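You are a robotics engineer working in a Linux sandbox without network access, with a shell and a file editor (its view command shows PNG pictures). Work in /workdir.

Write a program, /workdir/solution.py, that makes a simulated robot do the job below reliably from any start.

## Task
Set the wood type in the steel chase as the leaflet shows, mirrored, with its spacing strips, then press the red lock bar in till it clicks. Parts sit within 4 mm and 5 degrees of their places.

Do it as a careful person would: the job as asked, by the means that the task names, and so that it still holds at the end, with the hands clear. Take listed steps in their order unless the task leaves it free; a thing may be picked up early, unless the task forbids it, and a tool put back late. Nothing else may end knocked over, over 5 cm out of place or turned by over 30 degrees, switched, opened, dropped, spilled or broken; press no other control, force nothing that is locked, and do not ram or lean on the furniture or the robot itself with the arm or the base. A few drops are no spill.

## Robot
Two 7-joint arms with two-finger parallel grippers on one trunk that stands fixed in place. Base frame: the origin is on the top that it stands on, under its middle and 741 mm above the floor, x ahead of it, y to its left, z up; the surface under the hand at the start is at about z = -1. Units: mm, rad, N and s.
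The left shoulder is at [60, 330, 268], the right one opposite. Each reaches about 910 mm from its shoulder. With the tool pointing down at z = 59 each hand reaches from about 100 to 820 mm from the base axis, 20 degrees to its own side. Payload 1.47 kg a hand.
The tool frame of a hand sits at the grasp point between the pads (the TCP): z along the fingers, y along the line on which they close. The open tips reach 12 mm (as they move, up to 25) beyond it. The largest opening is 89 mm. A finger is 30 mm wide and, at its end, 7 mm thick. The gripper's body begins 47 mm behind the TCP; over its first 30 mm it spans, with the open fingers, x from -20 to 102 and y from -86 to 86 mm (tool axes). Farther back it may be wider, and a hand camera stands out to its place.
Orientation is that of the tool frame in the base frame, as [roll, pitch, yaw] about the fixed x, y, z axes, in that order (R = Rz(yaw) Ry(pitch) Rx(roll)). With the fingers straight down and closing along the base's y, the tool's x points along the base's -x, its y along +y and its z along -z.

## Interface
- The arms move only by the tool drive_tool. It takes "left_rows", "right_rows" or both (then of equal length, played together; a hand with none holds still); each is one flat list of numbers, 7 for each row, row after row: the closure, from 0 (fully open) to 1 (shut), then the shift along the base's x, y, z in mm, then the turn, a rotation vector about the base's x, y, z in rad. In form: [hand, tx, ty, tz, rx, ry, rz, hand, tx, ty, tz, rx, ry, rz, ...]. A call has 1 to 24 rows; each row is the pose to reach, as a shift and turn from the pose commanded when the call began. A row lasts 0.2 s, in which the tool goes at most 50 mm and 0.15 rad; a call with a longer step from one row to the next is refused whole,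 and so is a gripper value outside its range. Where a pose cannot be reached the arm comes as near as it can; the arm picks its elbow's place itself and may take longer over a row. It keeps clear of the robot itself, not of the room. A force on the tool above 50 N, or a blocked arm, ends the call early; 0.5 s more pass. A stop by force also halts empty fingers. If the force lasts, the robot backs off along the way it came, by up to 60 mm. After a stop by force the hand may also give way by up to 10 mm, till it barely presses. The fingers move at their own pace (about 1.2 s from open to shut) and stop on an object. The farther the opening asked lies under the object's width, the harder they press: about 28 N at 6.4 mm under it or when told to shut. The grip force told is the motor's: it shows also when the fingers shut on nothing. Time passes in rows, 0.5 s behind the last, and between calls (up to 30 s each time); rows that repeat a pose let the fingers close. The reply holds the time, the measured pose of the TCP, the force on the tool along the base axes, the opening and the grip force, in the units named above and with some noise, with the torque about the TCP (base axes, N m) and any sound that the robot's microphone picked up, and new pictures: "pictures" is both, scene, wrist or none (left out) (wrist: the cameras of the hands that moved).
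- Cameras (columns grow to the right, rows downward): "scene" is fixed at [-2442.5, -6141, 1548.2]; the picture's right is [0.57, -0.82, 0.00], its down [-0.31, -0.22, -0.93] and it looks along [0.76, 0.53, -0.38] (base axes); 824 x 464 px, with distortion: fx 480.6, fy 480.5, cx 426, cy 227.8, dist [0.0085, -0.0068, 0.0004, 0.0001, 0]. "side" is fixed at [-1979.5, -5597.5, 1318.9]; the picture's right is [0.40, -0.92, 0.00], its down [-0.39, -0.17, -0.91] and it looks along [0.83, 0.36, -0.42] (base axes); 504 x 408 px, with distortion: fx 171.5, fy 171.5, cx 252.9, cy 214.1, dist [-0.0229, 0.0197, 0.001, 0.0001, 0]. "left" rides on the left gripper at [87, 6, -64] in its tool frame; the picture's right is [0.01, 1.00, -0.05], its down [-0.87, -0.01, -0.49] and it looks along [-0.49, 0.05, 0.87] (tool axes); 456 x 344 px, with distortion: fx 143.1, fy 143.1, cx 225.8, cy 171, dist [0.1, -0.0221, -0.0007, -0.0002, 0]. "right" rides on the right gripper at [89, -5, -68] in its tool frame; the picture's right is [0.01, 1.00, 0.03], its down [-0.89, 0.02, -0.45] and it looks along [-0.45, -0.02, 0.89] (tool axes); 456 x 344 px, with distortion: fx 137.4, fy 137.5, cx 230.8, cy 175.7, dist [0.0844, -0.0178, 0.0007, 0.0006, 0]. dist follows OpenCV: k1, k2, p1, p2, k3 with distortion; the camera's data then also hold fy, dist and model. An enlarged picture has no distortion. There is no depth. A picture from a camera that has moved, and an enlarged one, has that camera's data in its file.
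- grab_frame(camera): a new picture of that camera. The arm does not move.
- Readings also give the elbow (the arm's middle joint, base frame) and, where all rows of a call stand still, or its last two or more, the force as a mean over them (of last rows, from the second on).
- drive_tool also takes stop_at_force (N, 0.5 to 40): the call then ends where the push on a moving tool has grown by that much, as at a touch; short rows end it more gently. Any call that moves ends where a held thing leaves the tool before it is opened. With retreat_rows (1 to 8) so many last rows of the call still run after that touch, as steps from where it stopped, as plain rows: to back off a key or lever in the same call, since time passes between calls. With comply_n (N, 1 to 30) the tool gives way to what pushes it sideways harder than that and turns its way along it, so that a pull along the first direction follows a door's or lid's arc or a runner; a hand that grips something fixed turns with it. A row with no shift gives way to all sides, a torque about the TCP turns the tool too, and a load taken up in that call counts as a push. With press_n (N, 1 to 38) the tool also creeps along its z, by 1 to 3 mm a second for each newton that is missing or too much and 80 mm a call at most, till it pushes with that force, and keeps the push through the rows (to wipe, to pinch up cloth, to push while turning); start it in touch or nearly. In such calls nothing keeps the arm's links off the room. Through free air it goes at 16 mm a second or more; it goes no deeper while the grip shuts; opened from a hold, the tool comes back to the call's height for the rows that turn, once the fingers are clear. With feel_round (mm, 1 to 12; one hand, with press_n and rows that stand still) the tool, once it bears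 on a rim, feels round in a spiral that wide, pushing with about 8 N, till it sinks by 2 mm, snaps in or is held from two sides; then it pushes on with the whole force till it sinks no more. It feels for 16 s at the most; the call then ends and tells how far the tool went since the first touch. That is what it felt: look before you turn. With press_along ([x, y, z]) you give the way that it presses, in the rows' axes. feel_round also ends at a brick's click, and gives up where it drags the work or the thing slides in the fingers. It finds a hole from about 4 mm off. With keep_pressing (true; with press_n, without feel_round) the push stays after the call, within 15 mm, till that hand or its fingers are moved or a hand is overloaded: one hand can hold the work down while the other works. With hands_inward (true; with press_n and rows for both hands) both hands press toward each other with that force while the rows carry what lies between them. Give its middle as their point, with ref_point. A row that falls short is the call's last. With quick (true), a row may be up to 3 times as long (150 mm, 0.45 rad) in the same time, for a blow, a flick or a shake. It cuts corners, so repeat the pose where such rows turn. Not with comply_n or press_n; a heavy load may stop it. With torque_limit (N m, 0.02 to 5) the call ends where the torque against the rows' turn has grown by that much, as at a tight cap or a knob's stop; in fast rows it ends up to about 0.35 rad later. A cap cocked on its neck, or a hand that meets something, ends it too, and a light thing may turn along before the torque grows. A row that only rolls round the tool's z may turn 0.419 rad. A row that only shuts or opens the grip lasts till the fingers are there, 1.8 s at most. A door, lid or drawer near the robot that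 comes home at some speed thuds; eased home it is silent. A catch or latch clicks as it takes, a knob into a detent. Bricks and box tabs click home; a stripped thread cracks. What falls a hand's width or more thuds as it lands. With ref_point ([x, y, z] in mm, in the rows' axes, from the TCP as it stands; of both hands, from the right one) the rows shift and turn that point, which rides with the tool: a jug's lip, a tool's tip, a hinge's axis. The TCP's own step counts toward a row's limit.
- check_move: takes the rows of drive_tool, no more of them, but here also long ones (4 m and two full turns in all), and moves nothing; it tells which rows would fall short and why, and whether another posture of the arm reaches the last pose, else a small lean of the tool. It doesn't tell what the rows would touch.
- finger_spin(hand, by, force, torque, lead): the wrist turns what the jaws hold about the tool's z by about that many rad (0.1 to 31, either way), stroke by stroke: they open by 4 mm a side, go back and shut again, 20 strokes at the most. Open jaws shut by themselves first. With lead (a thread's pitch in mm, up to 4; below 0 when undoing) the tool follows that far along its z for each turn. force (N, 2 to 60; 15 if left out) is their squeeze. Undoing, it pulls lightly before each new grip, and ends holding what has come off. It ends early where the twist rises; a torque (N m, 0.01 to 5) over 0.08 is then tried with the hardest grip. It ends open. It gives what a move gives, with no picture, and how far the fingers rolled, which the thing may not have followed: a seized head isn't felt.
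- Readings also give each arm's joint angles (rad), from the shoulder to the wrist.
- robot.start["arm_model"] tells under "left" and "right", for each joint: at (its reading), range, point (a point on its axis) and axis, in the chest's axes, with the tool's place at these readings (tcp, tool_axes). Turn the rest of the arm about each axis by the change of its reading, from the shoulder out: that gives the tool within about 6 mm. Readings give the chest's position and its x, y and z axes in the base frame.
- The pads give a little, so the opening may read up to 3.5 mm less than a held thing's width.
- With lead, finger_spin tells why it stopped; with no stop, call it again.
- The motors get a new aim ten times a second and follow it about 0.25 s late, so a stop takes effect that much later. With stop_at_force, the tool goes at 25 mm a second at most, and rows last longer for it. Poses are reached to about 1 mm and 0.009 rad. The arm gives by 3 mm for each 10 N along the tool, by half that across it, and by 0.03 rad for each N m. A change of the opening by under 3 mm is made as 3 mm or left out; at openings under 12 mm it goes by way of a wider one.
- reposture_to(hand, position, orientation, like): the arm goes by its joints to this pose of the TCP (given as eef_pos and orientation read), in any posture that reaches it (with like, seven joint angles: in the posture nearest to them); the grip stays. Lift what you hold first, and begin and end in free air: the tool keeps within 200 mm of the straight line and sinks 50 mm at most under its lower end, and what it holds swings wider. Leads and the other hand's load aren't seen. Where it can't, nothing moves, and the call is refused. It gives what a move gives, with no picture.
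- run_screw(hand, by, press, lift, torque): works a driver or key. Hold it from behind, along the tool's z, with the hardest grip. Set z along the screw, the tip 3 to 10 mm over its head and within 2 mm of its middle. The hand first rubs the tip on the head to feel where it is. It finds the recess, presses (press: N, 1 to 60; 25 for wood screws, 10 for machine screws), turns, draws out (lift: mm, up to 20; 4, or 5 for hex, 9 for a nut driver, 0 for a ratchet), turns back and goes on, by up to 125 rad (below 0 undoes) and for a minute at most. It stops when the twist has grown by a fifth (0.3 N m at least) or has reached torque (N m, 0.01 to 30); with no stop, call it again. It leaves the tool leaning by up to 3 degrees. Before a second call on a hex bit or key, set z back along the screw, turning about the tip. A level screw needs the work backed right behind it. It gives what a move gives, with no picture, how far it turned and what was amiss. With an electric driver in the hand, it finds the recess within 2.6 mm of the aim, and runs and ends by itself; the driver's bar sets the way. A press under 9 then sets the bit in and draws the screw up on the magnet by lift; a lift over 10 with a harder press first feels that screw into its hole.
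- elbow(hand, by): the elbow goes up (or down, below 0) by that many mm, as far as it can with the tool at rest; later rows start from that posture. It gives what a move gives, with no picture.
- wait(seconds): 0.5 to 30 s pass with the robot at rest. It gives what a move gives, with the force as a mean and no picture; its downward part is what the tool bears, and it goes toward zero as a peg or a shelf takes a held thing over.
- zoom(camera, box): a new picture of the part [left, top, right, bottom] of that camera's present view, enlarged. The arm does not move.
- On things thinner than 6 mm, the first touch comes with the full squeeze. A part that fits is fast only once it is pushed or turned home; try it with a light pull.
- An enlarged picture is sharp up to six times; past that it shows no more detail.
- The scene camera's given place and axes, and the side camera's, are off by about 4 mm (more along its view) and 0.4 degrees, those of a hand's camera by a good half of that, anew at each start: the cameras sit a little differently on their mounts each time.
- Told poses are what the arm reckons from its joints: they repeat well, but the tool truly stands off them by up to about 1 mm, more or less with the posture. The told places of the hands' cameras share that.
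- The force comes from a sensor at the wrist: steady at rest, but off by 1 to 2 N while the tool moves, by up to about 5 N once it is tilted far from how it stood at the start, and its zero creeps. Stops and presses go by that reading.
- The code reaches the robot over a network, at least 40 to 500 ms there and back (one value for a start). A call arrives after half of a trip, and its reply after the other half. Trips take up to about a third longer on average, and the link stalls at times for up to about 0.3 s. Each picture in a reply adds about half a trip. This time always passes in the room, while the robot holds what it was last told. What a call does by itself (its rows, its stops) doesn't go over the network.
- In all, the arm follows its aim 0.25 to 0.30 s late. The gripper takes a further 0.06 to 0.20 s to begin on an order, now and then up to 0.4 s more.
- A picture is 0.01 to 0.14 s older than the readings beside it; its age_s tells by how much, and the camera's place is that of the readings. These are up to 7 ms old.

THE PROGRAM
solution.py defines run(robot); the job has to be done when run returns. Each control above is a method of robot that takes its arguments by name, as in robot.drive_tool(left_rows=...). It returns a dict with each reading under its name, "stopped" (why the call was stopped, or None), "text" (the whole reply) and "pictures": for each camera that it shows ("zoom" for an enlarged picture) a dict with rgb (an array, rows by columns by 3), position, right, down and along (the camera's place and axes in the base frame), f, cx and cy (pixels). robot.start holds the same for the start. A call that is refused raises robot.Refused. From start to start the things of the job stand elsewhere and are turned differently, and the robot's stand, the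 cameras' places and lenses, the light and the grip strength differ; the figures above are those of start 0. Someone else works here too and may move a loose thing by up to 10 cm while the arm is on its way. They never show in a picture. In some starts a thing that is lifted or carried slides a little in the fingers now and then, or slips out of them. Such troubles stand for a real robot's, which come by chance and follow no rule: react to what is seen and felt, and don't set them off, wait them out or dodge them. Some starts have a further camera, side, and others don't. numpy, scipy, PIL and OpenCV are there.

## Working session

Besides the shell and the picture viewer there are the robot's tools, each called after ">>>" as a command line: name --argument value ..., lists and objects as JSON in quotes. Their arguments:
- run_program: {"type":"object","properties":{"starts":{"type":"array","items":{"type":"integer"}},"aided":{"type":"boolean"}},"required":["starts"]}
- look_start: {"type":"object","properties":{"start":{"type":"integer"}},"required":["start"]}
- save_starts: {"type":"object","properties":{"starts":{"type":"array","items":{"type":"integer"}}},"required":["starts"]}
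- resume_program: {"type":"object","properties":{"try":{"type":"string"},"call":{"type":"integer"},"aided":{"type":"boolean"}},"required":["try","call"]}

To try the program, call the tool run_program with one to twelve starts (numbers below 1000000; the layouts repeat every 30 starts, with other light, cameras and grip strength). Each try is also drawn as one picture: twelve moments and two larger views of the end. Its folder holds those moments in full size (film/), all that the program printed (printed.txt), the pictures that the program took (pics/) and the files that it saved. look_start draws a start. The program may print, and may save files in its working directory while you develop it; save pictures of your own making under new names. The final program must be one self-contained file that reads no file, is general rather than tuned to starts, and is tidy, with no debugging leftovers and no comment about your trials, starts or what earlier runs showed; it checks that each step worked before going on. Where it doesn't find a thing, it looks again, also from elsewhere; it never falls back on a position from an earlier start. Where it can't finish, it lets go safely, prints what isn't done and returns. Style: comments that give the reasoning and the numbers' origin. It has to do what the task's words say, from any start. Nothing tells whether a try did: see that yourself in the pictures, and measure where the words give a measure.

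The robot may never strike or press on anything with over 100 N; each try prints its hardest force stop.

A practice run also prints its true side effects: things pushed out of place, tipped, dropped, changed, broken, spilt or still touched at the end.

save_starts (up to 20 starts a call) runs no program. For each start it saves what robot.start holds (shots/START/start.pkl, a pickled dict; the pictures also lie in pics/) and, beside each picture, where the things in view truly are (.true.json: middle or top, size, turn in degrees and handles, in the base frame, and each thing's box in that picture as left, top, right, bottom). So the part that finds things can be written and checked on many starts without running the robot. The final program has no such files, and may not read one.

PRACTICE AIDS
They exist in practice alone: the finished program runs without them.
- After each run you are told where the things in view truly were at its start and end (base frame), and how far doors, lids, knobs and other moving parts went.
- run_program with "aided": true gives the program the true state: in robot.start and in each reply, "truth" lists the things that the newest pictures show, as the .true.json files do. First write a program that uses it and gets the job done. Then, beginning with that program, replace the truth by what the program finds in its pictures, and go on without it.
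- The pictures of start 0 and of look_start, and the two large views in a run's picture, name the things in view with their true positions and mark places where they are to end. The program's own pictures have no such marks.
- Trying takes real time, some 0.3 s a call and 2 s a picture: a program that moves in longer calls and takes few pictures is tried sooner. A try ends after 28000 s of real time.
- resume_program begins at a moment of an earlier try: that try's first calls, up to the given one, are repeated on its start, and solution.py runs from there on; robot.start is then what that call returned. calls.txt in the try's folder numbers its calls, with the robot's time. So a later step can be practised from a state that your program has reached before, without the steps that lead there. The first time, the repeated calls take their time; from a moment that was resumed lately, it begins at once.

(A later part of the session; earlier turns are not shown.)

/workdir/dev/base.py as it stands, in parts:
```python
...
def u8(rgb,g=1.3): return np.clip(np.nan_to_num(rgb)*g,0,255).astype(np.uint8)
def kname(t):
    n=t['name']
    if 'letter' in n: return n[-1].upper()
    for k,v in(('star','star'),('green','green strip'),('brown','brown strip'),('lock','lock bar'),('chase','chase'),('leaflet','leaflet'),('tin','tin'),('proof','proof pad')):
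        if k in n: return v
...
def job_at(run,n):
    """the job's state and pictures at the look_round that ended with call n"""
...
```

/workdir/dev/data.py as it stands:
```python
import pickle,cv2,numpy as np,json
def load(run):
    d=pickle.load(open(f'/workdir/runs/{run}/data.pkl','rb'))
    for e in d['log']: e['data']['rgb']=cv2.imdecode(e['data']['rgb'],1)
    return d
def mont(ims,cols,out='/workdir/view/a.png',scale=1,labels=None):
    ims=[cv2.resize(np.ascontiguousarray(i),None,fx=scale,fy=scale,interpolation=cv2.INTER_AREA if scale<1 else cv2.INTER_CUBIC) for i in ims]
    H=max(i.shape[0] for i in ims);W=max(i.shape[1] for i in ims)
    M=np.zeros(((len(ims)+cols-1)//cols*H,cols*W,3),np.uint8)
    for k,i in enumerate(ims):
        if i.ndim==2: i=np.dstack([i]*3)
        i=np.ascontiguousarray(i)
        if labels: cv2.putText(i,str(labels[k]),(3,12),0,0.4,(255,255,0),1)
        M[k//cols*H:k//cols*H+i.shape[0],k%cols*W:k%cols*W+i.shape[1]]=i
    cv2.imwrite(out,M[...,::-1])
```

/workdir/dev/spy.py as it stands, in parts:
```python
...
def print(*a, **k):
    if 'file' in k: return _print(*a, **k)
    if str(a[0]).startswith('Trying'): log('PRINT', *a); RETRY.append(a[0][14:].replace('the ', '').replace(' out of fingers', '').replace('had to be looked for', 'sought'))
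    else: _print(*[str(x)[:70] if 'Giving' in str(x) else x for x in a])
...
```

```bash
cd /workdir && W=190 dev/lg 019_start0 190 330 | head -120; ls runs/019_start0 | head -50
```

```text
[190 367] sight l R [267.7 -187.7 3.76] [-1. 0. -3069.] score 1.00 weak 1.00 seen 1.00 err [0.71 0.3 0.26] 0.2deg tilt 0 MISFIT [0.43 -0.62 0.36 0.51 0.35]
[190 367] pick U
[190 367] grip left tilt 0.0 width 42 gap 55 [1.5 0. 13.5]
[193 375] . drive l 2 [464.6 191.3 78.8] F [0.1 -0.2 0.4] gap 54.9 
[194 375] sight l U [467.31 192.31 -0.62] [0. 1. -481.] score 1.00 weak 1.00 seen 1.00 err [0.31 0.3 -0.12] 0.5deg tilt 0 
[195 380] . drive l 19 [469. 190.7 36.7] F [0.1 -0.2 0.5] gap 54.9 
[196 382] . drive l 2 [469. 190.7 37. ] F [0. -0.3 0.7] gap 42.0 
[197 382] held U tips [2.76 0.1 14.58] axis [15.44 -2.11] yaw -1 score 0.88 weak 0.54 seen 0.89 err [-0.56 0.88 -0.72] 0.5deg tilt 0
[198 384] . drive l 5 [469.1 190.6 78.4] F [0. -0.2 0.2] gap 42.0 
[198 384] set_in left U
[200 388] . repos l 0 [384.3 -50.9 132.9] F [-3.9 -3.6 -0.1] gap 34.3 stopped: the held thing left the tool heard: thud
[200 388] TROUBLE set_in the U slipped out of the fingers
[200 388] PRINT Trying again: the U slipped out of the fingers.
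[200 388] search U 
[200 388] inspect U 
[209 400] recognised; missing []
[209 400] inspected U True [415.69 -0.13 -0.46] [-0. -0. -2172.] lean 0.01 score 0.96 ev 386 seen 1.00 err [0.69 0.87 0.74] 0.5deg tilt 0
[209 400] pick U
[209 400] grip left tilt 0.0 width 42 gap 55 [1.5 0. 13.5]
[211 410] . drive l 2 [414.7 -1.2 78.6] F [0.1 -0.1 0.5] gap 55.3 
[212 410] sight l U [415.75 0.02 -0.48] [1. 0. -2173.] score 1.00 weak 1.00 seen 1.00 err [0.74 1.02 0.02] 0.5deg tilt 0 
[213 415] . drive l 19 [415.1 -1.4 36.6] F [0.1 0. 0.8] gap 55.3 
[214 417] . drive l 2 [415.1 -1.4 36.9] F [0.1 -0.1 0.8] gap 42.0 
[215 417] held U tips [2.21 0. 14.16] axis [14.77 -1.78] yaw -1 score 1.00 weak 1.00 seen 0.78 err [1.26 1.47 -0.41] -0.2deg tilt 0
[216 420] . drive l 5 [414.1 -1.1 78.4] F [0.3 -0.1 0.4] gap 31.5 stopped in row 5: the held thing left the tool
[216 420] TROUBLE pick the U slipped out of the fingers
[216 420] PRINT Trying again: the U slipped out of the fingers.
[216 420] search U 
[216 420] inspect U 
[225 430] recognised; missing []
[225 430] inspected U True [415.13 -0.03 -0.46] [-0. -0. -2176.] lean 0.01 score 1.00 ev 398 seen 0.95 err [0.13 -0.03 0.65] 0.3deg tilt 0
[225 430] pick U
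[225 430] grip left tilt 0.0 width 42 gap 55 [1.5 0. 13.5]
[227 440] . drive l 2 [414.4 -1.5 78.4] F [0.2 -0.1 0.5] gap 55.3 
[228 440] sight l U [415.36 0.24 -0.34] [1. 0. -2174.] score 1.00 weak 1.00 seen 1.00 err [0.36 0.24 0.16] 0.5deg tilt 0 
[229 445] . drive l 19 [414.6 -1.6 37. ] F [0.1 -0.1 0.5] gap 55.3 
[230 447] . drive l 2 [414.3 -1.4 36.8] F [0.1 0. 0.8] gap 42.0 
[231 447] held U tips [2.69 0.04 14.25] axis [9.31 -1.28] yaw 0 score 1.00 weak 1.00 seen 0.89 err [0.9 0.95 -0.58] -0.5deg tilt 0
[232 449] . drive l 5 [414.1 -0.9 79. ] F [0.3 -0.1 0.3] gap 42.0 
[232 449] set_in left U
[234 452] sight l chase [279.12 -154.1 0.6 ] [-3. -1. -3076.] score 0.99 weak 0.99 seen 0.55 err [-0.87 -1.1 1.6 ] -0.2deg tilt 0 
[235 452] held U tips [2.15 -0.31 14.4 ] axis [8.62 -0.3 ] yaw -2 score 0.99 weak 0.99 seen 0.89 err [2. -0.36 -0.58] -0.1deg tilt 1
[236 458] . drive l 20 [235.5 -190.1 43.8] F [-0.1 3.1 1.4] gap 42.0 
[237 460] . drive l 2 [234.9 -191.4 43.8] F [0.1 0. 0.5] gap 48.6 
[238 462] . drive l 5 [235.5 -191.4 86.2] F [0.1 -0.1 0.3] gap 48.6 
[239 462] sight l chase [279.63 -153.69 0.31] [2. 1. -3078.] score 0.99 weak 0.91 seen 0.86 err [-0.38 -0.69 1.31] -0.4deg tilt 0 
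[240 462] sight l U [236.05 -189.2 4.2 ] [0. -0. -3073.] score 1.00 weak 1.00 seen 1.00 err [0.04 -0.2 0.7 ] -0.1deg tilt 0 MISFIT [0.74 -1.33 -0.05 0.27 0.06]
[240 462] pick C
[240 462] grip left tilt 0.3 width 28.0 gap 41.0 [0 0 6]
[241 464] . drive l 2 [235.5 -191.3 85.8] F [0.1 -0.1 0.4] gap 40.9 
[243 466] REFUSED reposture_to [211.61 -393.48 75.72] it found no way there; nothing moved
[244 466] REFUSED reposture_to [211.61 -393.48 75.72] it found no way there; nothing moved
[245 466] REFUSED reposture_to [211.61 -393.48 75.72] it found no way there; nothing moved
[245 466] TROUBLE pick the left arm has no clear way
[245 466] PRINT Trying again: the left arm has no clear way.
[245 466] pick C
[245 466] grip left tilt 0.3 width 28.0 gap 41.0 [0 0 6]
[246 466] REFUSED reposture_to [211.61 -393.48 75.72] it found no way there; nothing moved
[247 466] REFUSED reposture_to [211.61 -393.48 75.72] it found no way there; nothing moved
[249 471] REFUSED reposture_to [211.61 -393.48 125.72] it found no way there; nothing moved
[249 471] TROUBLE pick the left arm has no clear way
[249 471] PRINT Trying again: the left arm has no clear way.
[249 471] pick C
[249 471] grip right tilt 0.6 width 42.0 gap 55.0 [0 0 6]
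[249 471] park left
[258 491] . drive r 2 [220.4 -424. 75.7] F [-0.7 0.7 -0.2] gap 55.3 
[259 491] sight r C [199.49 -405.04 -0.43] [1. -0. 2362.] score 0.95 weak 0.62 seen 0.82 err [-0.5 -0.05 0.07] -0.6deg tilt 0 
[260 497] . drive r 21 [208.8 -415. 33.9] F [-0.4 0.6 0.2] gap 55.3 
[261 499] . drive r 2 [208.9 -415.2 34.1] F [-0.7 0.5 0.1] gap 42.0 
[262 499] held C tips [-0.76 -0.01 14.66] axis [530.58 0.57] yaw 2 score 0.97 weak 0.92 seen 0.27 err [-0.27 -0.25 0.42] 0.5deg tilt 0
[263 501] . drive r 5 [218.4 -424.8 76. ] F [-0.8 0.6 -0.3] gap 42.0 
[263 501] set_aside right
[265 505] . repos r 0 [232.4 -363.5 76.1] F [-1.2 0.2 -0.4] gap 33.9 stopped: the held thing left the tool
[265 505] TROUBLE set_aside the C slipped out of the fingers
[265 505] PRINT Trying again: the C slipped out of the fingers.
[265 505] search C 
[265 505] inspect C 
[274 516] recognised; missing []
[274 516] inspected C False [310.48 -351.01 20.88] [-3134. 46. -6.] lean 3.13 score 0.94 ev 150 seen 0.48 err [111.52 54.07 -1.62] -136.7deg tilt 0
[274 516] inspect C 
[283 529] recognised; missing []
[283 529] inspected C True [307.1 -350.76 21.95] [3071. -37. 600.] lean 2.76 score 0.66 ev 62 seen 0.48 err [112.43 54.06 0.29] -136.3deg tilt 0
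[283 529] pick C
[283 529] search C 
[283 529] inspect C 
[292 542] recognised; missing []
[292 542] inspected C True [306.75 -350.81 21.45] [3061. -41. 654.] lean 2.72 score 0.73 ev 77 seen 0.48 err [112.44 54. -0.04] -136.4deg tilt 0
[292 542] TROUBLE choose_grip no hand can get at the C
[292 542] TROUBLE pick no hand can get at the C
[292 542] PRINT Trying again: no hand can get at the C.
[292 542] pick C
[292 542] search C 
[292 542] inspect C 
[301 555] recognised; missing []
[301 555] inspected C True [306.72 -351.09 21.27] [-3067. 46. -651.] lean 2.72 score 0.72 ev 74 seen 0.48 err [112.39 53.91 -0.23] -136.9deg tilt 0
[301 555] TROUBLE choose_grip no hand can get at the C
[301 555] TROUBLE pick no hand can get at the C
[301 555] PRINT Trying again: no hand can get at the C.
[301 555] pick C
[301 555] search C 
[301 555] inspect C 
[310 568] recognised; missing []
[310 568] inspected C True [306.7 -350.9 21.59] [31. 2722. -15.] lean 2.72 score 0.66 ev 59 seen 0.48 err [112.39 53.93 0.09] 43.8deg tilt 0
[310 568] TROUBLE choose_grip no hand can get at the C
[310 568] TROUBLE pick no hand can get at the C
[310 568] PRINT Trying again: no hand can get at the C.
[310 568] pick C
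[310 568] search C 
[310 568] inspect C 
[319 581] recognised; missing []
[319 581] inspected C True [310.36 -351.05 21.17] [-44. -3141. 8.] lean 3.14 score 1.00 ev 156 seen 0.42 err [111.36 53.89 -1.33] 43.4deg tilt 0
[319 581] TROUBLE choose_grip no hand can get at the C
[319 581] TROUBLE pick no hand can get at the C
[319 581] PRINT Trying again: no hand can get at the C.
[319 581] pick C
[319 581] search C 
[319 581] inspect C 
[328 594] recognised; missing []
[328 594] inspected C True [310.36 -350.82 20.75] [-44. -3138. 10.] lean 3.13 score 1.00 ev 157 seen 0.43 err [111.32 54.1 -1.75] 43.4deg tilt 0
[328 594] TROUBLE choose_grip no hand can get at the C
calls.txt
film
film.png
log.txt
pics
printed.txt
round209.pkl
round225.pkl
round274.pkl
round283.pkl
round292.pkl
round301.pkl
round310.pkl
round319.pkl
round328.pkl
round337.pkl
round346.pkl
round355.pkl
round364.pkl
round373.pkl
round382.pkl
round391.pkl
round400.pkl
round409.pkl
round418.pkl
round427.pkl
round436.pkl
round445.pkl
round454.pkl
round463.pkl
round472.pkl
round481.pkl
round490.pkl
round499.pkl
round508.pkl
solution.py
start.pkl
```

```bash
cd /workdir/dev && cat > t20.py <<'E'
from base import *
run=sys.argv[1]; n=int(sys.argv[2])
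J,pics,d=job_at(run,n)
ims=[u8(p.rgb) for p in pics]
mont(ims,1)
for t in d['truth'] or []: 
    if kname(t) in sys.argv[3:]: print(t)
E
python3 t20.py 019_start0 283 C chase; tail -30 ../runs/019_start0/printed.txt | cut -c1-300 | head -40
```

```text
{'name': 'steel chase', 'centre': [280.0, -153.0, 7.0], 'size': [212.0, 182.0, 16.0], 'yaw': -176.0, 'tilt': 0, 'foot_top_z': [-1.0, 15.0]}
{'name': 'wood letter c', 'centre': [199.0, -405.0, 11.0], 'size': [28.0, 42.0, 23.0], 'yaw': 135.0, 'tilt': 0, 'foot_top_z': [-1.0, 22.0]}
Giving up: the C could not be set. Still to do: set the C, set the bro
U slipped.x2 left arm has no clear way.x2 C slipped. no hand can get at C.x25
set 6 real 883 cpu 115
```

View /workdir/view/a.png

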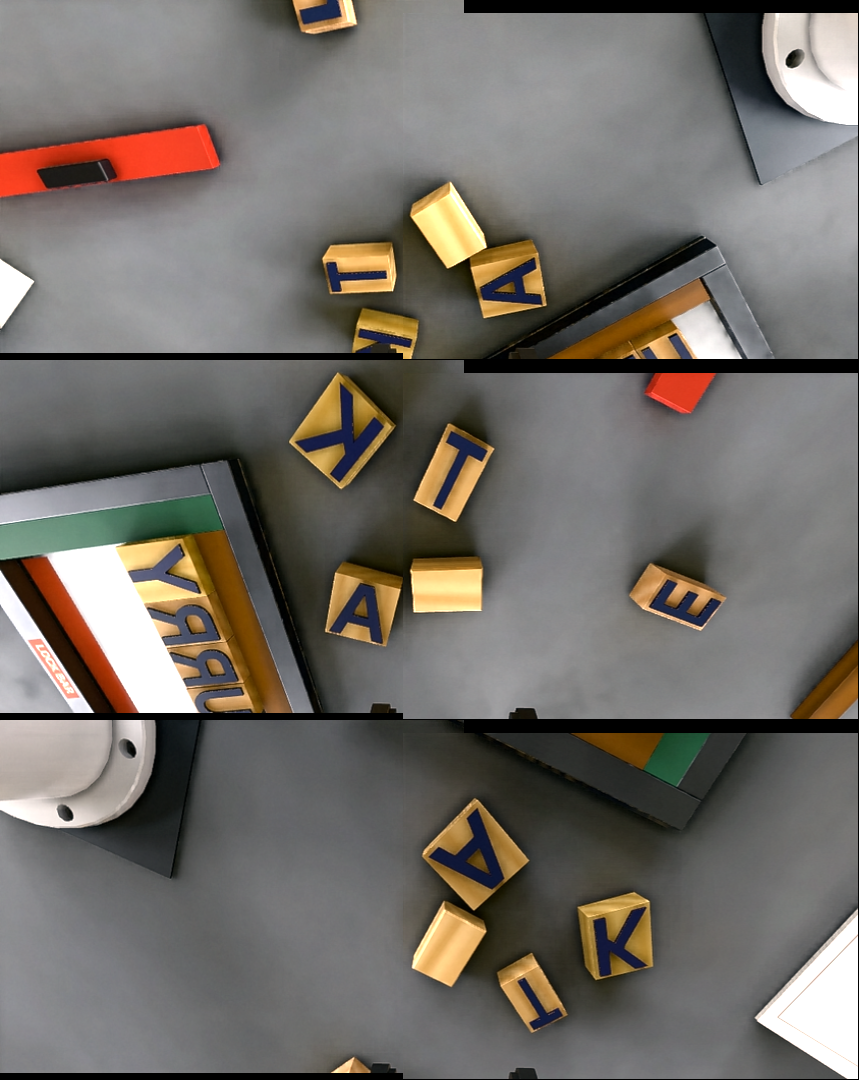

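```bash
cd /workdir && grep -n "pick C" runs/019_start20/log.txt | head -3; W=170 dev/lg 019_start20 | awk '/pick C/{f=1} f' | head -75
```

```text
380:[340   664] pick C
397:[354   695] pick C
[340 664] pick C
[340 664] grip left tilt 0.6 width 42.0 gap 55.0 [0 0 6]
[343 671] . drive l 2 [92.8 455.1 73.7] F [0.6 0.1 -0.3] gap 54.7 
[344 671] sight l C [98.28 424.04 -1.94] [-1. 1. 1765.] score 0.98 weak 0.77 seen 0.91 err [0.28 1.06 0.56] -0.9deg tilt 0 
[345 677] . drive l 21 [96.6 437.1 32.6] F [0.4 0.5 0. ] gap 54.7 
[346 679] . drive l 2 [96.7 437.3 32.7] F [0.5 0.7 0.3] gap 42.2 
[347 679] held C tips [0.63 -0. 15.15] axis [-542.37 2.89] yaw 3 score 0.92 weak 0.69 seen 0.86 err [0.47 0.49 0.55] 0.0deg tilt 0
[348 681] . drive l 5 [93.7 451.4 74.4] F [0.2 0.4 -0.6] gap 42.2 
[348 681] set_aside left
[351 686] held C tips [1.25 -0.21 17.14] axis [-650.49 1.61] yaw -2 score 0.94 weak 0.92 seen 0.26 err [0.02 0.06 -1.76] 0.0deg tilt 2
[352 691] . drive l 19 [312.5 412.6 33.8] F [0.3 -0.2 0.1] gap 42.2 
[353 693] . drive l 2 [312.5 412.5 33.8] F [0.3 -0.2 0.2] gap 54.1 
[354 695] . drive l 5 [323.4 401.5 75.9] F [0.4 -0.3 0.1] gap 54.1 
[354 695] pick C
[354 695] grip left tilt 0.0 width 42 gap 55 [2.5 0. 13.5]
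[357 698] sight l C [299.22 425.43 -1.95] [0. 1. -793.] score 0.98 weak 0.96 seen 1.00 err [0.23 0.42 0.55] -0.4deg tilt 0 
[358 703] . drive l 19 [301.8 424. 35.7] F [0. -0.2 0.1] gap 54.1 
[359 705] . drive l 2 [301.1 424.1 35.9] F [-0.1 0.3 0.2] gap 42.2 
[360 705] held C tips [3.27 0.23 14.54] axis [32.32 1.61] yaw -1 score 0.96 weak 0.93 seen 0.88 err [-0.4 0.36 0.31] -0.4deg tilt 0
[361 707] . drive l 5 [301.3 423.6 77.5] F [-0.2 -0.3 -0.4] gap 42.2 
[361 707] set_in left C
[363 710] sight l chase [261.12 229.77 -1.64] [1. -1. 338.] score 0.97 weak 0.96 seen 0.57 err [-0.89 -0.24 0.36] 0.4deg tilt 0 
[364 710] held C tips [3.18 0.08 14.53] axis [35.57 3.21] yaw -3 score 0.95 weak 0.92 seen 0.88 err [-0.56 -0.37 0.53] 0.5deg tilt 2
[365 717] . drive l 24 [323.8 287. 42.6] F [0.3 -4. 0.5] gap 42.2 
[366 718] . drive l 2 [323.1 287.2 41.5] F [0. 0.3 -0.1] gap 49.0 
[367 720] . drive l 5 [322.1 287.4 83.7] F [0.2 -0.1 -0.2] gap 49.3 
[368 720] sight l chase [261.18 229.8 -1.42] [-0. -1. 342.] score 0.97 weak 0.96 seen 0.80 err [-0.83 -0.2 0.58] 0.6deg tilt 0 
[369 720] sight l C [322.64 286.56 3.46] [-0. 1. 313.] score 0.96 weak 0.96 seen 1.00 err [0.64 0.56 1.96] -1.1deg tilt 0 MISFIT [2.95 -1.17 0.84 -1.66 0.08]
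[369 720] push_home C
[370 723] . drive l 2 [322.1 287.4 83.5] F [0. -0.2 -0.1] gap 0.0 
[372 725] sight l chase [261.94 229.79 -1.33] [3. -2. 343.] score 1.00 weak 0.95 seen 0.44 err [-0.07 -0.24 0.67] 0.6deg tilt 0 
[373 730] . drive l 19 [334.3 256.5 42.2] F [0.5 -0.1 -0.1] gap 0.0 
[374 731] . drive l 2 [333.4 259.8 42. ] F [-0.4 0. -0.1] gap 0.0 
[375 734] . drive l 13 [332.7 261.6 42.8] F [-0.5 -2.1 0.2] gap 0.0 stopped in row 11: the force
[376 735] . drive l 1 [333.1 257.9 41.6] F [-1.3 0.3 2.7] gap 0.0 
[377 737] . drive l 3 [332.7 258.3 92.2] F [-0.7 0. 0. ] gap 0.0 
[378 737] sight l chase [261.8 230.1 -1.29] [2. -3. 342.] score 0.98 weak 0.98 seen 0.50 err [-0.22 0.08 0.71] 0.6deg tilt 0 
[379 737] sight l C [323.46 286.46 3.47] [0. 1. 316.] score 0.97 weak 0.97 seen 1.00 err [1.46 0.46 1.97] -0.9deg tilt 0 MISFIT [2.99 -1.54 0.47 -1.49 0.23]
[379 737] push_home C
[381 739] sight l chase [261.8 229.96 -1.45] [3. -2. 343.] score 0.99 weak 0.95 seen 0.45 err [-0.21 -0.06 0.55] 0.6deg tilt 0 
[382 744] . drive l 19 [334.9 255.7 41.9] F [-0.5 -0.5 0.1] gap 0.0 
[383 745] . drive l 2 [333.8 259.4 42. ] F [0.2 0.1 -0.2] gap 0.0 
[384 748] . drive l 12 [332.8 261.6 42.1] F [0.2 -2.2 0.3] gap 0.0 stopped in row 10: the force
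[385 749] . drive l 1 [333.8 258.3 42. ] F [-0.1 0.6 2.4] gap 0.0 
[386 750] . drive l 3 [333.4 257.8 93.3] F [0.1 -0.4 -0.4] gap 0.0 
[387 750] sight l chase [261.85 230.01 -1.4 ] [3. -3. 342.] score 0.98 weak 0.98 seen 0.50 err [-0.17 -0.02 0.6 ] 0.6deg tilt 0 
[388 750] sight l C [323.73 286.05 3.34] [0. 1. 321.] score 0.97 weak 0.97 seen 1.00 err [1.74 0.05 1.84] -0.6deg tilt 0 MISFIT [3.09 -1.91 0.43 -1.19 0.24]
[388 750] push_home C
[390 753] sight l chase [261.85 230.15 -1.47] [3. -2. 343.] score 1.00 weak 1.00 seen 0.44 err [-0.17 0.12 0.53] 0.6deg tilt 0 
[391 758] . drive l 19 [335.2 255.4 41.7] F [-0.1 0.1 -0.2] gap 0.0 
[392 759] . drive l 2 [333.3 259.9 41.8] F [0.3 0. 0. ] gap 0.0 
[393 762] . drive l 13 [332.7 261.7 43. ] F [0. -2.1 0.3] gap 0.0 stopped in row 11: the force
[394 763] . drive l 1 [333.8 257.7 41.8] F [-0.5 0.6 3.2] gap 0.0 
[395 765] . drive l 3 [333. 257.9 92.4] F [-0.7 -0.2 -0.1] gap 0.0 
[396 765] sight l chase [261.9 230.13 -1.45] [3. -2. 342.] score 0.97 weak 0.96 seen 0.48 err [-0.12 0.1 0.55] 0.6deg tilt 0 
[397 765] sight l C [323.53 286.65 3.32] [0. 1. 318.] score 0.97 weak 0.97 seen 1.00 err [1.54 0.65 1.82] -0.8deg tilt 0 MISFIT [3.04 -1.42 0.48 -1.36 0.23]
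[397 765] push_home C
[399 767] sight l chase [261.66 230.05 -1.3 ] [3. -2. 343.] score 0.99 weak 0.90 seen 0.45 err [-0.35 0.02 0.7 ] 0.7deg tilt 0 
[400 772] . drive l 19 [334.9 256.1 41.9] F [0.3 -0.2 0.1] gap 0.0 
[401 774] . drive l 2 [333.5 259.6 41.3] F [0.2 0. -0.2] gap 0.0 
[402 776] . drive l 12 [332.9 261.6 42.6] F [0. -2.2 0.4] gap 0.0 stopped in row 10: the force
[403 777] . drive l 1 [333.4 257.9 41.5] F [-0.8 0.3 3.4] gap 0.0 
[404 779] . drive l 3 [332.8 257.8 92.5] F [-0.1 0.2 -0.6] gap 0.0 
[405 779] sight l chase [261.84 230.1 -1.41] [3. -3. 342.] score 0.98 weak 0.97 seen 0.49 err [-0.18 0.08 0.59] 0.6deg tilt 0 
[406 779] sight l C [323.32 286.47 3.34] [0. 1. 315.] score 0.97 weak 0.97 seen 1.00 err [1.32 0.47 1.84] -1.0deg tilt 0 MISFIT [2.83 -1.5 0.43 -1.55 0.25]
[406 779] push_home C
[408 781] sight l chase [261.65 230.21 -1.23] [3. -2. 343.] score 0.99 weak 0.90 seen 0.45 err [-0.36 0.18 0.77] 0.7deg tilt 0 
[409 786] . drive l 19 [334.3 255.6 41.9] F [0.3 -0.1 -0.2] gap 0.0 
[410 788] . drive l 2 [333. 259.3 41.5] F [0.5 -0.4 -0.3] gap 0.0 
[411 791] . drive l 13 [332.6 261.6 42.8] F [0.7 -2.5 0.1] gap 0.0 stopped in row 12: the force
[412 792] . drive l 1 [333.6 257.7 41.8] F [-0.6 0.2 3.9] gap 0.0 
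[413 793] . drive l 3 [333. 257.9 93.2] F [-0.4 -0.5 -0.5] gap 0.0 
[414 793] sight l chase [261.96 230.02 -1.38] [3. -3. 342.] score 0.98 weak 0.98 seen 0.50 err [-0.06 -0.01 0.62] 0.6deg tilt 0 
[415 793] sight l C [323.81 286.4 3.36] [0. 1. 317.] score 0.97 weak 0.97 seen 1.00 err [1.82 0.4 1.86] -0.8deg tilt 0 MISFIT [3.19 -1.6 0.42 -1.41 0.24]
[415 793] push_home C
```

```bash
cd /workdir && W=170 dev/lg 019_start21 | awk '/set_in (left|right) lock/{f=1} f' | head -70
```

```text
[554 1019] set_in right lock bar
[559 1027] sight r chase [238.15 219.3 -7.19] [6. 9. -2978.] score 0.83 weak 0.82 seen 0.79 err [0.12 0.24 -0.19] -0.6deg tilt 0 
[560 1027] held lock bar tips [8.54 -3.97 23.15] axis [473.87 -1.27] yaw -2 score 0.94 weak 0.94 seen 0.43 err [-2.2 -0.62 -0.62] 0.3deg tilt 4
[561 1033] . drive r 23 [219.5 283.4 47. ] F [-2.6 -1.7 2.6] gap 12.0 
[562 1036] . drive r 2 [219.3 283.2 46. ] F [0.9 0.4 0. ] gap 18.4 
[563 1038] . drive r 5 [232.5 284.6 86.6] F [0.8 0.1 0.1] gap 18.4 
[564 1038] sight r chase [237.92 219.4 -6.89] [3. 9. -2980.] score 0.86 weak 0.77 seen 0.86 err [-0.09 0.35 0.11] -0.7deg tilt 0 
[565 1038] sight r lock bar [220.95 279.77 0.19] [2. 10. -2977.] score 0.80 weak 0.50 seen 0.86 err [3.94 0.71 1.69] 0.4deg tilt 0 MISFIT [-2.98 -1.36 2.73 0.18 0.04]
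[565 1038] lock
[566 1041] . drive r 2 [232.7 284.6 86.6] F [0.8 0.2 0.1] gap 0.0 
[568 1042] sight r chase [238.22 219.62 -7.09] [5. 10. -2979.] score 0.89 weak 0.54 seen 0.87 err [0.2 0.56 -0.09] -0.7deg tilt 0 
[569 1046] . drive r 16 [217.4 283.2 52.4] F [0.5 0.6 0.1] gap 0.0 
[570 1050] . drive r 19 [217.3 283.2 47.8] F [0.5 0.8 1. ] gap 0.0 stopped in row 15: the force
[571 1054] . drive r 15 [218. 283.9 46.5] F [-4.7 -21. 37.8] gap 0.0 heard: snap
[572 1056] . drive r 7 [217. 282.6 76.8] F [0.5 0. -0.1] gap 0.0 
[572 1056] TROUBLE lock the right arm fell short of a pose
[572 1056] PRINT Trying again: the right arm fell short of a pose.
[572 1056] lock
[575 1063] sight r chase [238.19 219.2 -6.41] [7. -2. -2979.] score 0.95 weak 0.48 seen 0.73 err [0.16 0.21 0.59] -0.7deg tilt 0 
[576 1067] . drive r 16 [217.8 283. 53. ] F [0.7 0.5 -0.3] gap 0.0 
[577 1071] . drive r 19 [217.7 282.6 46.7] F [0.3 0.3 0.7] gap 0.0 stopped in row 18: the force
[578 1075] . drive r 15 [217.8 283.1 46.5] F [-5.2 -21.6 36.8] gap 0.0 
[579 1077] . drive r 7 [216.7 283.3 78.9] F [0.5 0.3 0.3] gap 0.0 
[579 1077] TROUBLE lock the right arm fell short of a pose
[579 1077] PRINT Trying again: the right arm fell short of a pose.
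[579 1077] lock
[579 1077] TROUBLE lock the right arm has no clear way
[579 1077] PRINT Trying again: the right arm has no clear way.
[579 1077] lock
[579 1077] TROUBLE lock the right arm has no clear way
[579 1077] PRINT Trying again: the right arm has no clear way.
[579 1077] stand_down
[579 1077] park right
[583 1089] real 1079 cpu 65
```

```bash
cd /workdir && W=150 dev/lg 019_start22 | grep -v '\. drive\|sight . chase\|held \|TROUBLE\|recognised\| inspect \| search \|park' | head -150
```

```text
[6 13] survey
[66 127] . wait r 0 [264. -127.5 28. ] F [-0.2 -0.1 -0.2] gap 0.0 
[67 129] CAL right table -0.26 [-1.64 -1.29 2.06] [-1. -2. 4.]
[89 182] . wait l 0 [227.2 -188.7 28. ] F [0.1 0.1 0.2] gap 0.0 
[90 183] CAL left table -0.26 [0.34 3.1 -2.35] [0. 4. 0.]
[90 183] pick green strip
[90 183] grip right tilt 0.0 width 20.0 gap 33.0 [0 0 3]
[99 202] sight r green strip [311.99 -398.85 -0.35] [-1. -1. -1155.] score 1.00 weak 1.00 seen 0.93 err [-1.01 0.16 -0.35] -0.2deg tilt 0 
[103 212] set_in right green strip
[112 225] sight r green strip [224.08 -128.42 4.14] [-0. 0. 116.] score 0.95 weak 0.89 seen 0.80 err [0.08 -0.42 0.14] -0.3deg tilt 0 MISFIT [19.2 -0.
[112 225] push_home green strip
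[122 242] sight r green strip [221.2 -109.2 3.46] [0. -0. 115.] score 1.00 weak 1.00 seen 0.68 err [-0.8 -0.21 -0.54] -0.4deg tilt 0 MISFIT [-0.22 -0.
[122 242] pick brown strip
[122 242] grip right tilt 0.0 width 20 gap 33 [0 0 3]
[126 249] sight r brown strip [325.76 46.31 -0.69] [-1. -1. -1542.] score 1.00 weak 1.00 seen 0.93 err [-0.24 -0.68 -0.69] -0.3deg tilt 0 
[130 259] set_in right brown strip
[139 273] sight r brown strip [276.54 -193.28 3.41] [-0. -0. -1455.] score 0.93 weak 0.82 seen 0.93 err [0.54 -0.28 -0.59] -0.4deg tilt 0 MISFIT [-0.5
[139 273] push_home brown strip
[149 290] sight r brown strip [296.41 -190.97 3.48] [-0. -1. -1454.] score 1.00 weak 1.00 seen 0.79 err [-0.59 0.04 -0.52] -0.3deg tilt 0 MISFIT [-1.1
[149 290] pick Y
[149 290] grip right tilt 0.45 width 36.0 gap 49.0 [0 0 6]
[152 297] sight r Y [70.21 -194.61 -0.24] [0. 0. -511.] score 0.98 weak 0.83 seen 1.00 err [-0.79 -0.61 0.26] -0.3deg tilt 0 
[156 307] set_aside right
[161 318] pick Y
[161 318] grip right tilt 0.0 width 42 gap 55 [0. 0. 13.5]
[164 322] sight r Y [124.63 -50.06 -0.38] [-0. -0. -1573.] score 0.99 weak 0.98 seen 1.00 err [-0.37 -1.05 0.12] -0.1deg tilt 0 
[168 332] set_in right Y
[176 343] sight r Y [258.1 -133.75 3.83] [-0. -0. -1441.] score 0.98 weak 0.98 seen 1.00 err [0.1 -0.75 0.33] -0.5deg tilt 0 MISFIT [0.59 -0.71 -0.24 
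[176 343] pick R
[187 358] inspected R True [40.77 -90.07 -0.26] [0. 0. -1252.] lean 0.01 score 0.99 ev 423 seen 0.99 err [-0.23 -0.07 0.33] 0.3deg tilt 0
[187 358] PRINT Trying again: no hand can get at the R.
[187 358] pick R
[187 358] grip left tilt 0.9 width 32.0 gap 45.0 [0 0 6]
[197 383] sight l R [39.39 -89.16 0.01] [0. -0. -1252.] score 1.00 weak 1.00 seen 0.91 err [-1.61 0.84 0.51] 0.3deg tilt 0 
[201 394] set_aside left
[206 405] pick R
[206 405] grip left tilt 0.0 width 42 gap 55 [0.5 0. 13.5]
[210 412] sight l R [275.73 -23.62 -0.05] [1. 1. -786.] score 1.00 weak 1.00 seen 1.00 err [-1.27 -0.63 0.45] -0.0deg tilt 0 
[214 422] set_in left R
[222 433] sight l R [261.29 -167.95 4.33] [1. 0. -1453.] score 0.99 weak 0.99 seen 1.00 err [-1.71 -0.95 0.83] -0.3deg tilt 0 MISFIT [1.15 -0.56 0.33 
[222 433] pick R
[222 433] grip left tilt 0.75 width 42.0 gap 55.0 [0 0 6]
[222 433] PRINT Trying again: the left arm has no clear way.
[222 433] pick R
[222 433] grip right tilt 0.75 width 42.0 gap 55.0 [0 0 6]
[227 447] PRINT Trying again: the right arm has no clear way.
[227 447] pick R
[227 447] grip right tilt 0.75 width 42.0 gap 55.0 [0 0 6]
[227 447] PRINT Trying again: the right arm has no clear way.
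[227 447] pick R
[227 447] grip left tilt 0.6 width 42.0 gap 55.0 [0 0 6]
[228 450] PRINT Trying again: the left arm has no clear way.
[228 450] pick R
[228 450] grip left tilt 0.75 width 42.0 gap 55.0 [0 0 6]
[228 450] PRINT Trying again: the left arm has no clear way.
[228 450] pick R
[228 450] grip right tilt 0.75 width 42.0 gap 55.0 [0 0 6]
[229 454] PRINT Trying again: the right arm has no clear way.
[229 454] pick R
[229 454] grip right tilt 0.75 width 42.0 gap 55.0 [0 0 6]
[229 454] PRINT Trying again: the right arm has no clear way.
[229 454] pick R
[245 482] inspected R False [250.8 -169.99 10.42] [-56. -16. -1487.] lean 0.05 score 0.81 ev 48 seen 0.84 err [-11.92 -2.44 6.9 ] -2.2deg tilt 0
[255 498] inspected R False NONE lean 1.83 score 0.39 ev -33 seen 0.41 err [19.23 38.88 22.81] -4.2deg tilt 0
[255 498] survey
[303 554] PRINT Trying again: no hand can get at the R.
[303 554] pick R
[303 554] grip left tilt 0.75 width 42.0 gap 55.0 [0 0 6]
[306 568] PRINT Trying again: the left arm has no clear way.
[306 568] pick R
[306 568] grip right tilt 0.75 width 42.0 gap 55.0 [0 0 6]
[307 570] PRINT Trying again: the right arm has no clear way.
[307 570] pick R
[307 570] grip right tilt 0.75 width 42.0 gap 55.0 [0 0 6]
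[307 570] PRINT Trying again: the right arm has no clear way.
[307 570] pick R
[307 570] grip left tilt 0.45 width 32.0 gap 45.0 [0 0 6]
[317 589] sight l R [-72.42 64.27 -0.13] [0. -1. -2959.] score 0.97 weak 0.67 seen 1.00 err [0.57 -0.72 0.37] -0.5deg tilt 0 
[321 599] set_aside left
[328 614] pick R
[328 614] grip left tilt 0.0 width 42 gap 55 [0.5 0. 13.5]
[331 618] sight l R [274.59 25.69 -0.03] [1. 1. -782.] score 1.00 weak 1.00 seen 1.00 err [-1.4 -0.32 0.47] 0.2deg tilt 0 
[335 628] set_in left R
[344 642] sight l R [264.89 -199.16 4.87] [0. 0. -1449.] score 0.99 weak 0.99 seen 1.00 err [-1.11 -0.17 1.37] -0.0deg tilt 0 MISFIT [0.71 -1.01 0.09 
[344 642] pick U
[344 642] grip right tilt 0.15 width 42.0 gap 55.0 [0 0 6]
[353 659] sight r U [61.67 -560.53 -0.35] [0. -0. 1280.] score 1.00 weak 1.00 seen 1.00 err [-0.34 0.46 0.15] 0.4deg tilt 0 
[357 669] set_aside right
[363 682] pick U
[363 682] grip right tilt 0.5 width 42 gap 55 [9. 0. 13.5]
[366 685] sight r U [299.4 -324.25 -0.17] [-1. -1. -1572.] score 0.99 weak 0.97 seen 1.00 err [-0.6 -0.24 0.33] -0.1deg tilt 0 
[370 695] set_in right U
[378 706] sight r U [269.71 -231.63 3.98] [-1. -1. -1440.] score 0.99 weak 0.99 seen 1.00 err [-0.29 -0.62 0.48] -0.5deg tilt 0 MISFIT [2.34 -0.78 0.6
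[378 706] push_home U
[389 724] sight r U [269.2 -229.74 4.22] [-0. 0. -1451.] score 1.00 weak 1.00 seen 1.00 err [-0.8 -0.74 0.72] -0.1deg tilt 0 MISFIT [1.26 -1.35 0.35 -
[389 724] pick C
[389 724] grip right tilt 0.8 width 42 gap 55 [-9. 0. 13.5]
[393 731] sight r C [114.19 -487.38 0.05] [0. 0. -1641.] score 0.96 weak 0.77 seen 0.60 err [0.19 0.61 0.55] -0.0deg tilt 0 
[397 741] set_in right C
[406 755] sight r C [272.8 -261.69 5.12] [0. 1. -1470.] score 1.00 weak 1.00 seen 0.93 err [-0.2 -2.7 1.62] -1.2deg tilt 0 MISFIT [3.31 -2.21 0.44 -1.
[406 755] push_home C
[418 775] sight r C [273.3 -260.33 4.78] [0. 0. -1451.] score 0.94 weak 0.94 seen 0.90 err [-0.7 -1.33 1.28] -0.2deg tilt 0 MISFIT [2.68 -1. 0.3 -0.49
[418 775] push_home C
[427 789] sight r C [273.54 -260.31 4.82] [0. 0. -1452.] score 0.94 weak 0.94 seen 0.91 err [-0.46 -1.32 1.32] -0.2deg tilt 0 MISFIT [2.59 -0.92 0.34 
[427 789] push_home C
[436 804] sight r C [273.44 -260.1 4.98] [0. 0. -1451.] score 0.94 weak 0.94 seen 0.91 err [-0.56 -1.1 1.48] -0.2deg tilt 0 MISFIT [2.46 -0.96 0.34 -0
[436 804] push_home C
[445 818] sight r C [273.32 -260.12 4.74] [0. 0. -1450.] score 0.92 weak 0.92 seen 0.90 err [-0.68 -1.12 1.24] -0.1deg tilt 0 MISFIT [2.53 -0.91 0.27 
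[445 818] push_home C
[454 832] sight r C [273.37 -260.02 4.81] [0. 0. -1455.] score 0.92 weak 0.92 seen 0.91 err [-0.63 -1.02 1.31] -0.3deg tilt 0 MISFIT [2.36 -0.81 0.32 
[454 832] push_home C
[463 847] sight r C [273.45 -259.76 4.94] [0. 0. -1460.] score 0.92 weak 0.92 seen 0.91 err [-0.55 -0.76 1.44] 0.3deg tilt 0 MISFIT [2.11 -1.16 0.32 -
[463 847] pick brown strip
[463 847] grip right tilt 0.5 width 20 gap 33 [9. 0. 3.]
[468 855] sight r brown strip [234.91 266.63 -0.22] [-0. 0. 1903.] score 1.00 weak 1.00 seen 0.71 err [-0.09 -0.37 -0.22] 0.0deg tilt 0 
[472 865] set_in right brown strip
[484 884] sight r brown strip [215.22 -200.33 3.33] [-0. -0. -1456.] score 1.00 weak 1.00 seen 0.65 err [-0.78 -1.33 -0.67] -0.4deg tilt 0 MISFIT [-0.
[484 884] push_home brown strip
[494 902] sight r brown strip [235.13 -198.03 3.13] [-0. -1. -1456.] score 1.00 weak 1.00 seen 0.65 err [0.13 -1.03 -0.87] -0.4deg tilt 0 MISFIT [0.09
[494 902] pick star
[494 902] grip right tilt 0.0 width 42 gap 55 [0.5 0. 13.5]
[497 908] sight r star [200.79 -38.76 -0.7 ] [-0. 0. -310.] score 0.95 weak 0.94 seen 1.00 err [-0.2 -0.76 -0.2 ] 0.2deg tilt 0 
[501 918] set_in right star
[509 930] sight r star [196.61 -139.31 3.49] [-0. -0. -1453.] score 0.86 weak 0.86 seen 1.00 err [-0.39 -0.31 -0.01] -0.3deg tilt 0 MISFIT [0.78 -0.53
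[509 930] pick K
[509 930] grip right tilt 0.8 width 42 gap 55 [9. 0. 13.5]
[514 938] sight r K [82.47 -411.56 -0.06] [0. 0. 1933.] score 0.82 weak 0.08 seen 0.63 err [-0.53 0.43 0.44] -0.2deg tilt 0 
[515 944] PRINT Trying again: the right arm fell short of a pose.
[515 944] pick K
[526 960] inspected K True [82.69 -411.3 -0.26] [0. 0. 1932.] lean 0.03 score 0.86 ev 164 seen 0.81 err [-0.31 0.7 0.8 ] -0.3deg tilt 0
[526 960] PRINT Trying again: no hand can get at the K.
[526 960] pick K
[526 960] grip right tilt 0.6 width 42.0 gap 55.0 [0 0 6]
[529 968] sight r K [82.2 -411.18 -0.16] [0. 0. 1929.] score 0.87 weak 0.00 seen 0.83 err [-0.79 0.82 0.34] -0.5deg tilt 0 
[533 978] set_aside right
[539 991] pick K
[539 991] grip right tilt 0.5 width 42 gap 55 [9. 0. 13.5]
[542 993] sight r K [300.17 -324.46 -0.32] [-1. -0. -1595.] score 0.97 weak 0.92 seen 1.00 err [-0.83 -1.46 0.18] -0.4deg tilt 0 
[546 1004] set_in right K
[554 1016] sight r K [200.71 -172.18 3.54] [-0. -0. -1455.] score 0.98 weak 0.98 seen 1.00 err [-0.29 -1.18 0.04] -0.4deg tilt 0 MISFIT [1.32 -0.28 -0
[554 1016] pick E
[554 1016] grip right tilt 0.5 width 42 gap 55 [9. 0. 13.5]
[558 1021] sight r E [137.95 19.29 -0.22] [-1. 0. -2245.] score 1.00 weak 1.00 seen 1.00 err [-0.04 -0.71 0.28] 0.3deg tilt 0 
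[562 1032] set_in right E
[571 1044] sight r E [204.11 -200.59 3.78] [-0. 0. -1457.] score 1.00 weak 1.00 seen 1.00 err [0.11 -0.59 0.28] -0.5deg tilt 0 MISFIT [0.9 -0.48 -0.07
[571 1044] pick E
[571 1044] grip right tilt 0.5 width 42 gap 55 [9. 0. 13.5]
[575 1050] sight r E [219.15 111.75 -0.03] [-1. 0. -2531.] score 1.00 weak 1.00 seen 1.00 err [-0.84 -0.25 0.47] -0.0deg tilt 0 
[579 1061] set_in right E
[588 1074] sight r E [207.18 -224.4 3.73] [-0. 0. -1455.] score 1.00 weak 1.00 seen 1.00 err [0.19 -0.4 0.23] -0.3deg tilt 0 MISFIT [1.09 -0.2 -0.01 0
```

```bash
cd /workdir && W=170 dev/lg 019_start22 588 | grep -v 'TROUBLE\|recognised\| inspect \| search \|park' | head -70; W=150 dev/lg 019_start22 222 230 | grep -v 'TROUBLE\|PRINT\|pick' | head -20
```

```text
[588 1074] sight r E [207.18 -224.4 3.73] [-0. 0. -1455.] score 1.00 weak 1.00 seen 1.00 err [0.19 -0.4 0.23] -0.3deg tilt 0 MISFIT [1.09 -0.2 -0.01 0.05 0.46]
[588 1074] pick W
[588 1074] grip right tilt 0.0 width 42.0 gap 55.0 [0 0 6]
[591 1081] . drive r 2 [107.2 129.1 71.9] F [0.8 -1.1 -0.9] gap 54.8 
[592 1081] sight r W [107.88 124.6 -0.29] [0. -1. 734.] score 0.99 weak 0.99 seen 1.00 err [-0.13 -0.41 0.21] 0.1deg tilt 0 
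[593 1086] . drive r 19 [107.6 124.5 29.2] F [0.8 -1.1 -0.7] gap 54.8 
[594 1088] . drive r 2 [107.6 124.6 29.6] F [0.7 -0.9 -0.8] gap 42.0 
[595 1088] held W tips [-0.23 -0. 6.23] axis [-2.4 2.06] yaw -1 score 0.97 weak 0.96 seen 0.87 err [0.77 -0.21 0.2 ] 0.2deg tilt 0
[596 1091] . drive r 5 [107.9 125.1 72. ] F [0.7 -1. -1.1] gap 42.0 
[596 1091] set_aside right
[599 1100] held W tips [-0.94 -0.3 13.08] axis [-5.07 2.57] yaw -2 score 0.98 weak 0.97 seen 0.84 err [0.09 -0.57 -0.85] 0.1deg tilt 0
[600 1104] . drive r 15 [126.1 124.7 37.4] F [0.7 -1.3 -1.1] gap 42.0 
[601 1106] . drive r 2 [126.1 124.5 37.3] F [0.9 -1.1 -0.9] gap 54.0 
[602 1107] . drive r 5 [126.5 124.8 79.9] F [0.9 -1.1 -0.8] gap 54.0 
[602 1107] pick W
[602 1107] grip right tilt 0.8 width 42 gap 55 [9. 0. 13.5]
[605 1113] . drive r 2 [143.9 106.7 83.3] F [-0.4 -0.6 -1.2] gap 54.0 
[606 1113] sight r W [124.77 125.18 -0.1 ] [0. -0. 2358.] score 0.82 weak 0.23 seen 0.60 err [-0.23 0.18 0.4 ] 0.1deg tilt 0 
[607 1118] . drive r 22 [130.2 119.2 40.6] F [-0.4 -0.7 -1. ] gap 54.0 
[608 1121] . drive r 2 [130.5 119.3 40.7] F [-0.6 -0.7 -1. ] gap 42.0 
[609 1121] held W tips [8.52 -0.13 24.93] axis [729.87 1.11] yaw 3 score 1.00 weak 1.00 seen 0.22 err [-0.53 0.11 -0.03] 0.3deg tilt 0
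[610 1123] . drive r 6 [143. 106.5 82.7] F [-0.3 -0.6 -1.1] gap 42.0 
[610 1123] set_in right W
[615 1130] sight r chase [231.55 -187.93 0.01] [-4. 2. -1453.] score 0.88 weak 0.87 seen 0.45 err [0.57 0.08 0.01] -0.3deg tilt 0 
[616 1130] held W tips [9.16 -0.16 24.7 ] axis [732.84 1.12] yaw 1 score 0.95 weak 0.85 seen 0.22 err [0.07 -0.95 -0.38] -0.4deg tilt 0
[617 1137] . drive r 23 [209.6 -250.5 48.3] F [2.2 -3.7 2.1] gap 42.0 stopped in row 23: the force
[618 1139] . drive r 2 [209.7 -250.3 48.6] F [2.5 -1.9 1.8] gap 48.8 
[619 1141] . drive r 6 [207.8 -232.6 90.1] F [2.1 -1.4 -0.2] gap 48.8 
[620 1141] sight r chase [231.68 -187.97 -0.23] [-6. 4. -1454.] score 0.82 weak 0.81 seen 0.60 err [0.73 0.04 -0.23] -0.3deg tilt 0 
[621 1141] sight r W [206.32 -249.69 7.01] [15. 38. -1445.] score 0.93 weak 0.93 seen 0.27 err [-3.48 7.93 3.5 ] 0.2deg tilt 0 MISFIT [-7.67 -4.45 3.01 0.46 2.07]
[621 1141] pick W
[621 1141] grip right tilt 0.5 width 42 gap 55 [9. 0. 13.5]
[623 1145] . drive r 2 [205.6 -237.4 90.4] F [2.1 -1.3 -0.5] gap 54.8 
[624 1145] sight r W [210.04 -258.33 3.83] [-1. -1. -1448.] score 0.95 weak 0.95 seen 1.00 err [0.04 -0.32 0.33] 0.1deg tilt 0 MISFIT [1.35 -1.74 -0.16 0.35 0.35]
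[625 1151] . drive r 23 [209.3 -256. 46.1] F [1.8 -1.4 -0.4] gap 54.8 
[626 1154] . drive r 2 [209.3 -255.9 45.1] F [1.8 -1.3 0.2] gap 42.0 
[627 1154] held W tips [6.52 1.64 21.01] axis [473.21 -1.9 ] yaw -2 score 0.69 weak 0.62 seen 0.54 err [-1.85 -3.06 -0.22] -0.2deg tilt 0
[628 1156] . drive r 5 [206.8 -248.1 86.2] F [2.4 -8.2 0.5] gap 42.0 
[628 1156] set_in right W
[639 1169] inspected chase False NONE lean 0.01 score 0.50 ev -15 seen 0.78 err [0.29 -0.58 -0.38] 0.2deg tilt 0
[639 1169] survey
[697 1242] inspected chase False NONE lean 0.01 score 0.48 ev -64 seen 0.70 err [0.09 -0.51 -0.49] 0.2deg tilt 0
[706 1254] inspected chase False NONE lean 0.00 score 0.00 ev 0 seen 0.00 err [301.15 -84.02 -0.26] -80.6deg tilt 0
[715 1266] inspected chase False [230.45 -188.5 0.09] [0. 0. -1455.] lean 0.01 score 0.35 ev -73 seen 0.15 err [-122.27 -35.9 -0.89] 179.6deg tilt 0
[724 1278] inspected chase False NONE lean 0.01 score 0.48 ev -81 seen 0.78 err [0.22 -0.57 -0.55] 0.2deg tilt 0
[733 1291] inspected chase False NONE lean 0.02 score 0.51 ev 36 seen 0.76 err [0.62 -1.17 -0.53] 0.2deg tilt 0
[742 1304] inspected chase False [230.97 -187.63 -0.26] [0. 0. -1444.] lean 0.00 score 0.64 ev 341 seen 0.63 err [-0.03 0.37 -0.35] 0.2deg tilt 0
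[751 1316] inspected chase False NONE lean 0.01 score 0.49 ev -47 seen 0.70 err [0.14 -0.63 -0.65] 0.2deg tilt 0
[751 1316] survey 
[785 1365] . repos r 0 [198.7 -595.7 344.8] F [0.5 -1. -1.2] gap 33.5 stopped: the held thing left the tool heard: thud
[806 1392] inspected chase False [230.44 -188.78 -0.85] [0. 0. -1454.] lean 0.01 score 0.57 ev 346 seen 0.93 err [0.13 -0.38 -0.64] 0.2deg tilt 0
[806 1392] PRINT Trying again: the chase had to be looked for.
[815 1405] inspected W False NONE lean 0.20 score 0.31 ev -124 seen 1.00 err [-142.99 375.75 30.32] 171.5deg tilt 180
[815 1405] survey
[872 1479] inspected W False NONE lean 0.05 score 0.40 ev -69 seen 1.00 err [-139.18 371.38 21.4 ] 150.5deg tilt 180
[881 1493] inspected W False NONE lean 0.10 score 0.31 ev -67 seen 1.00 err [-164.19 419.59 22.47] 11.4deg tilt 180
[890 1507] inspected W False NONE lean 0.11 score 0.32 ev -68 seen 1.00 err [-222.96 376.77 27.03] 80.9deg tilt 180
[899 1522] inspected W False NONE lean 0.11 score 0.34 ev -107 seen 1.00 err [-147.06 342.98 27.73] 168.7deg tilt 180
[899 1522] survey 
[946 1583] stand_down
[949 1595] real 1564 cpu 124
[222 433] sight l R [261.29 -167.95 4.33] [1. 0. -1453.] score 0.99 weak 0.99 seen 1.00 err [-1.71 -0.95 0.83] -0.3deg tilt 0 MISFIT [1.15 -0.56 0.33 
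[222 433] grip left tilt 0.75 width 42.0 gap 55.0 [0 0 6]
[222 433] grip right tilt 0.75 width 42.0 gap 55.0 [0 0 6]
[222 433] park left
[227 447] grip right tilt 0.75 width 42.0 gap 55.0 [0 0 6]
[227 447] grip left tilt 0.6 width 42.0 gap 55.0 [0 0 6]
[227 447] park right
[228 450] grip left tilt 0.75 width 42.0 gap 55.0 [0 0 6]
[228 450] grip right tilt 0.75 width 42.0 gap 55.0 [0 0 6]
[228 450] park left
[229 454] grip right tilt 0.75 width 42.0 gap 55.0 [0 0 6]
[229 454] search R 
[229 454] inspect R 
```

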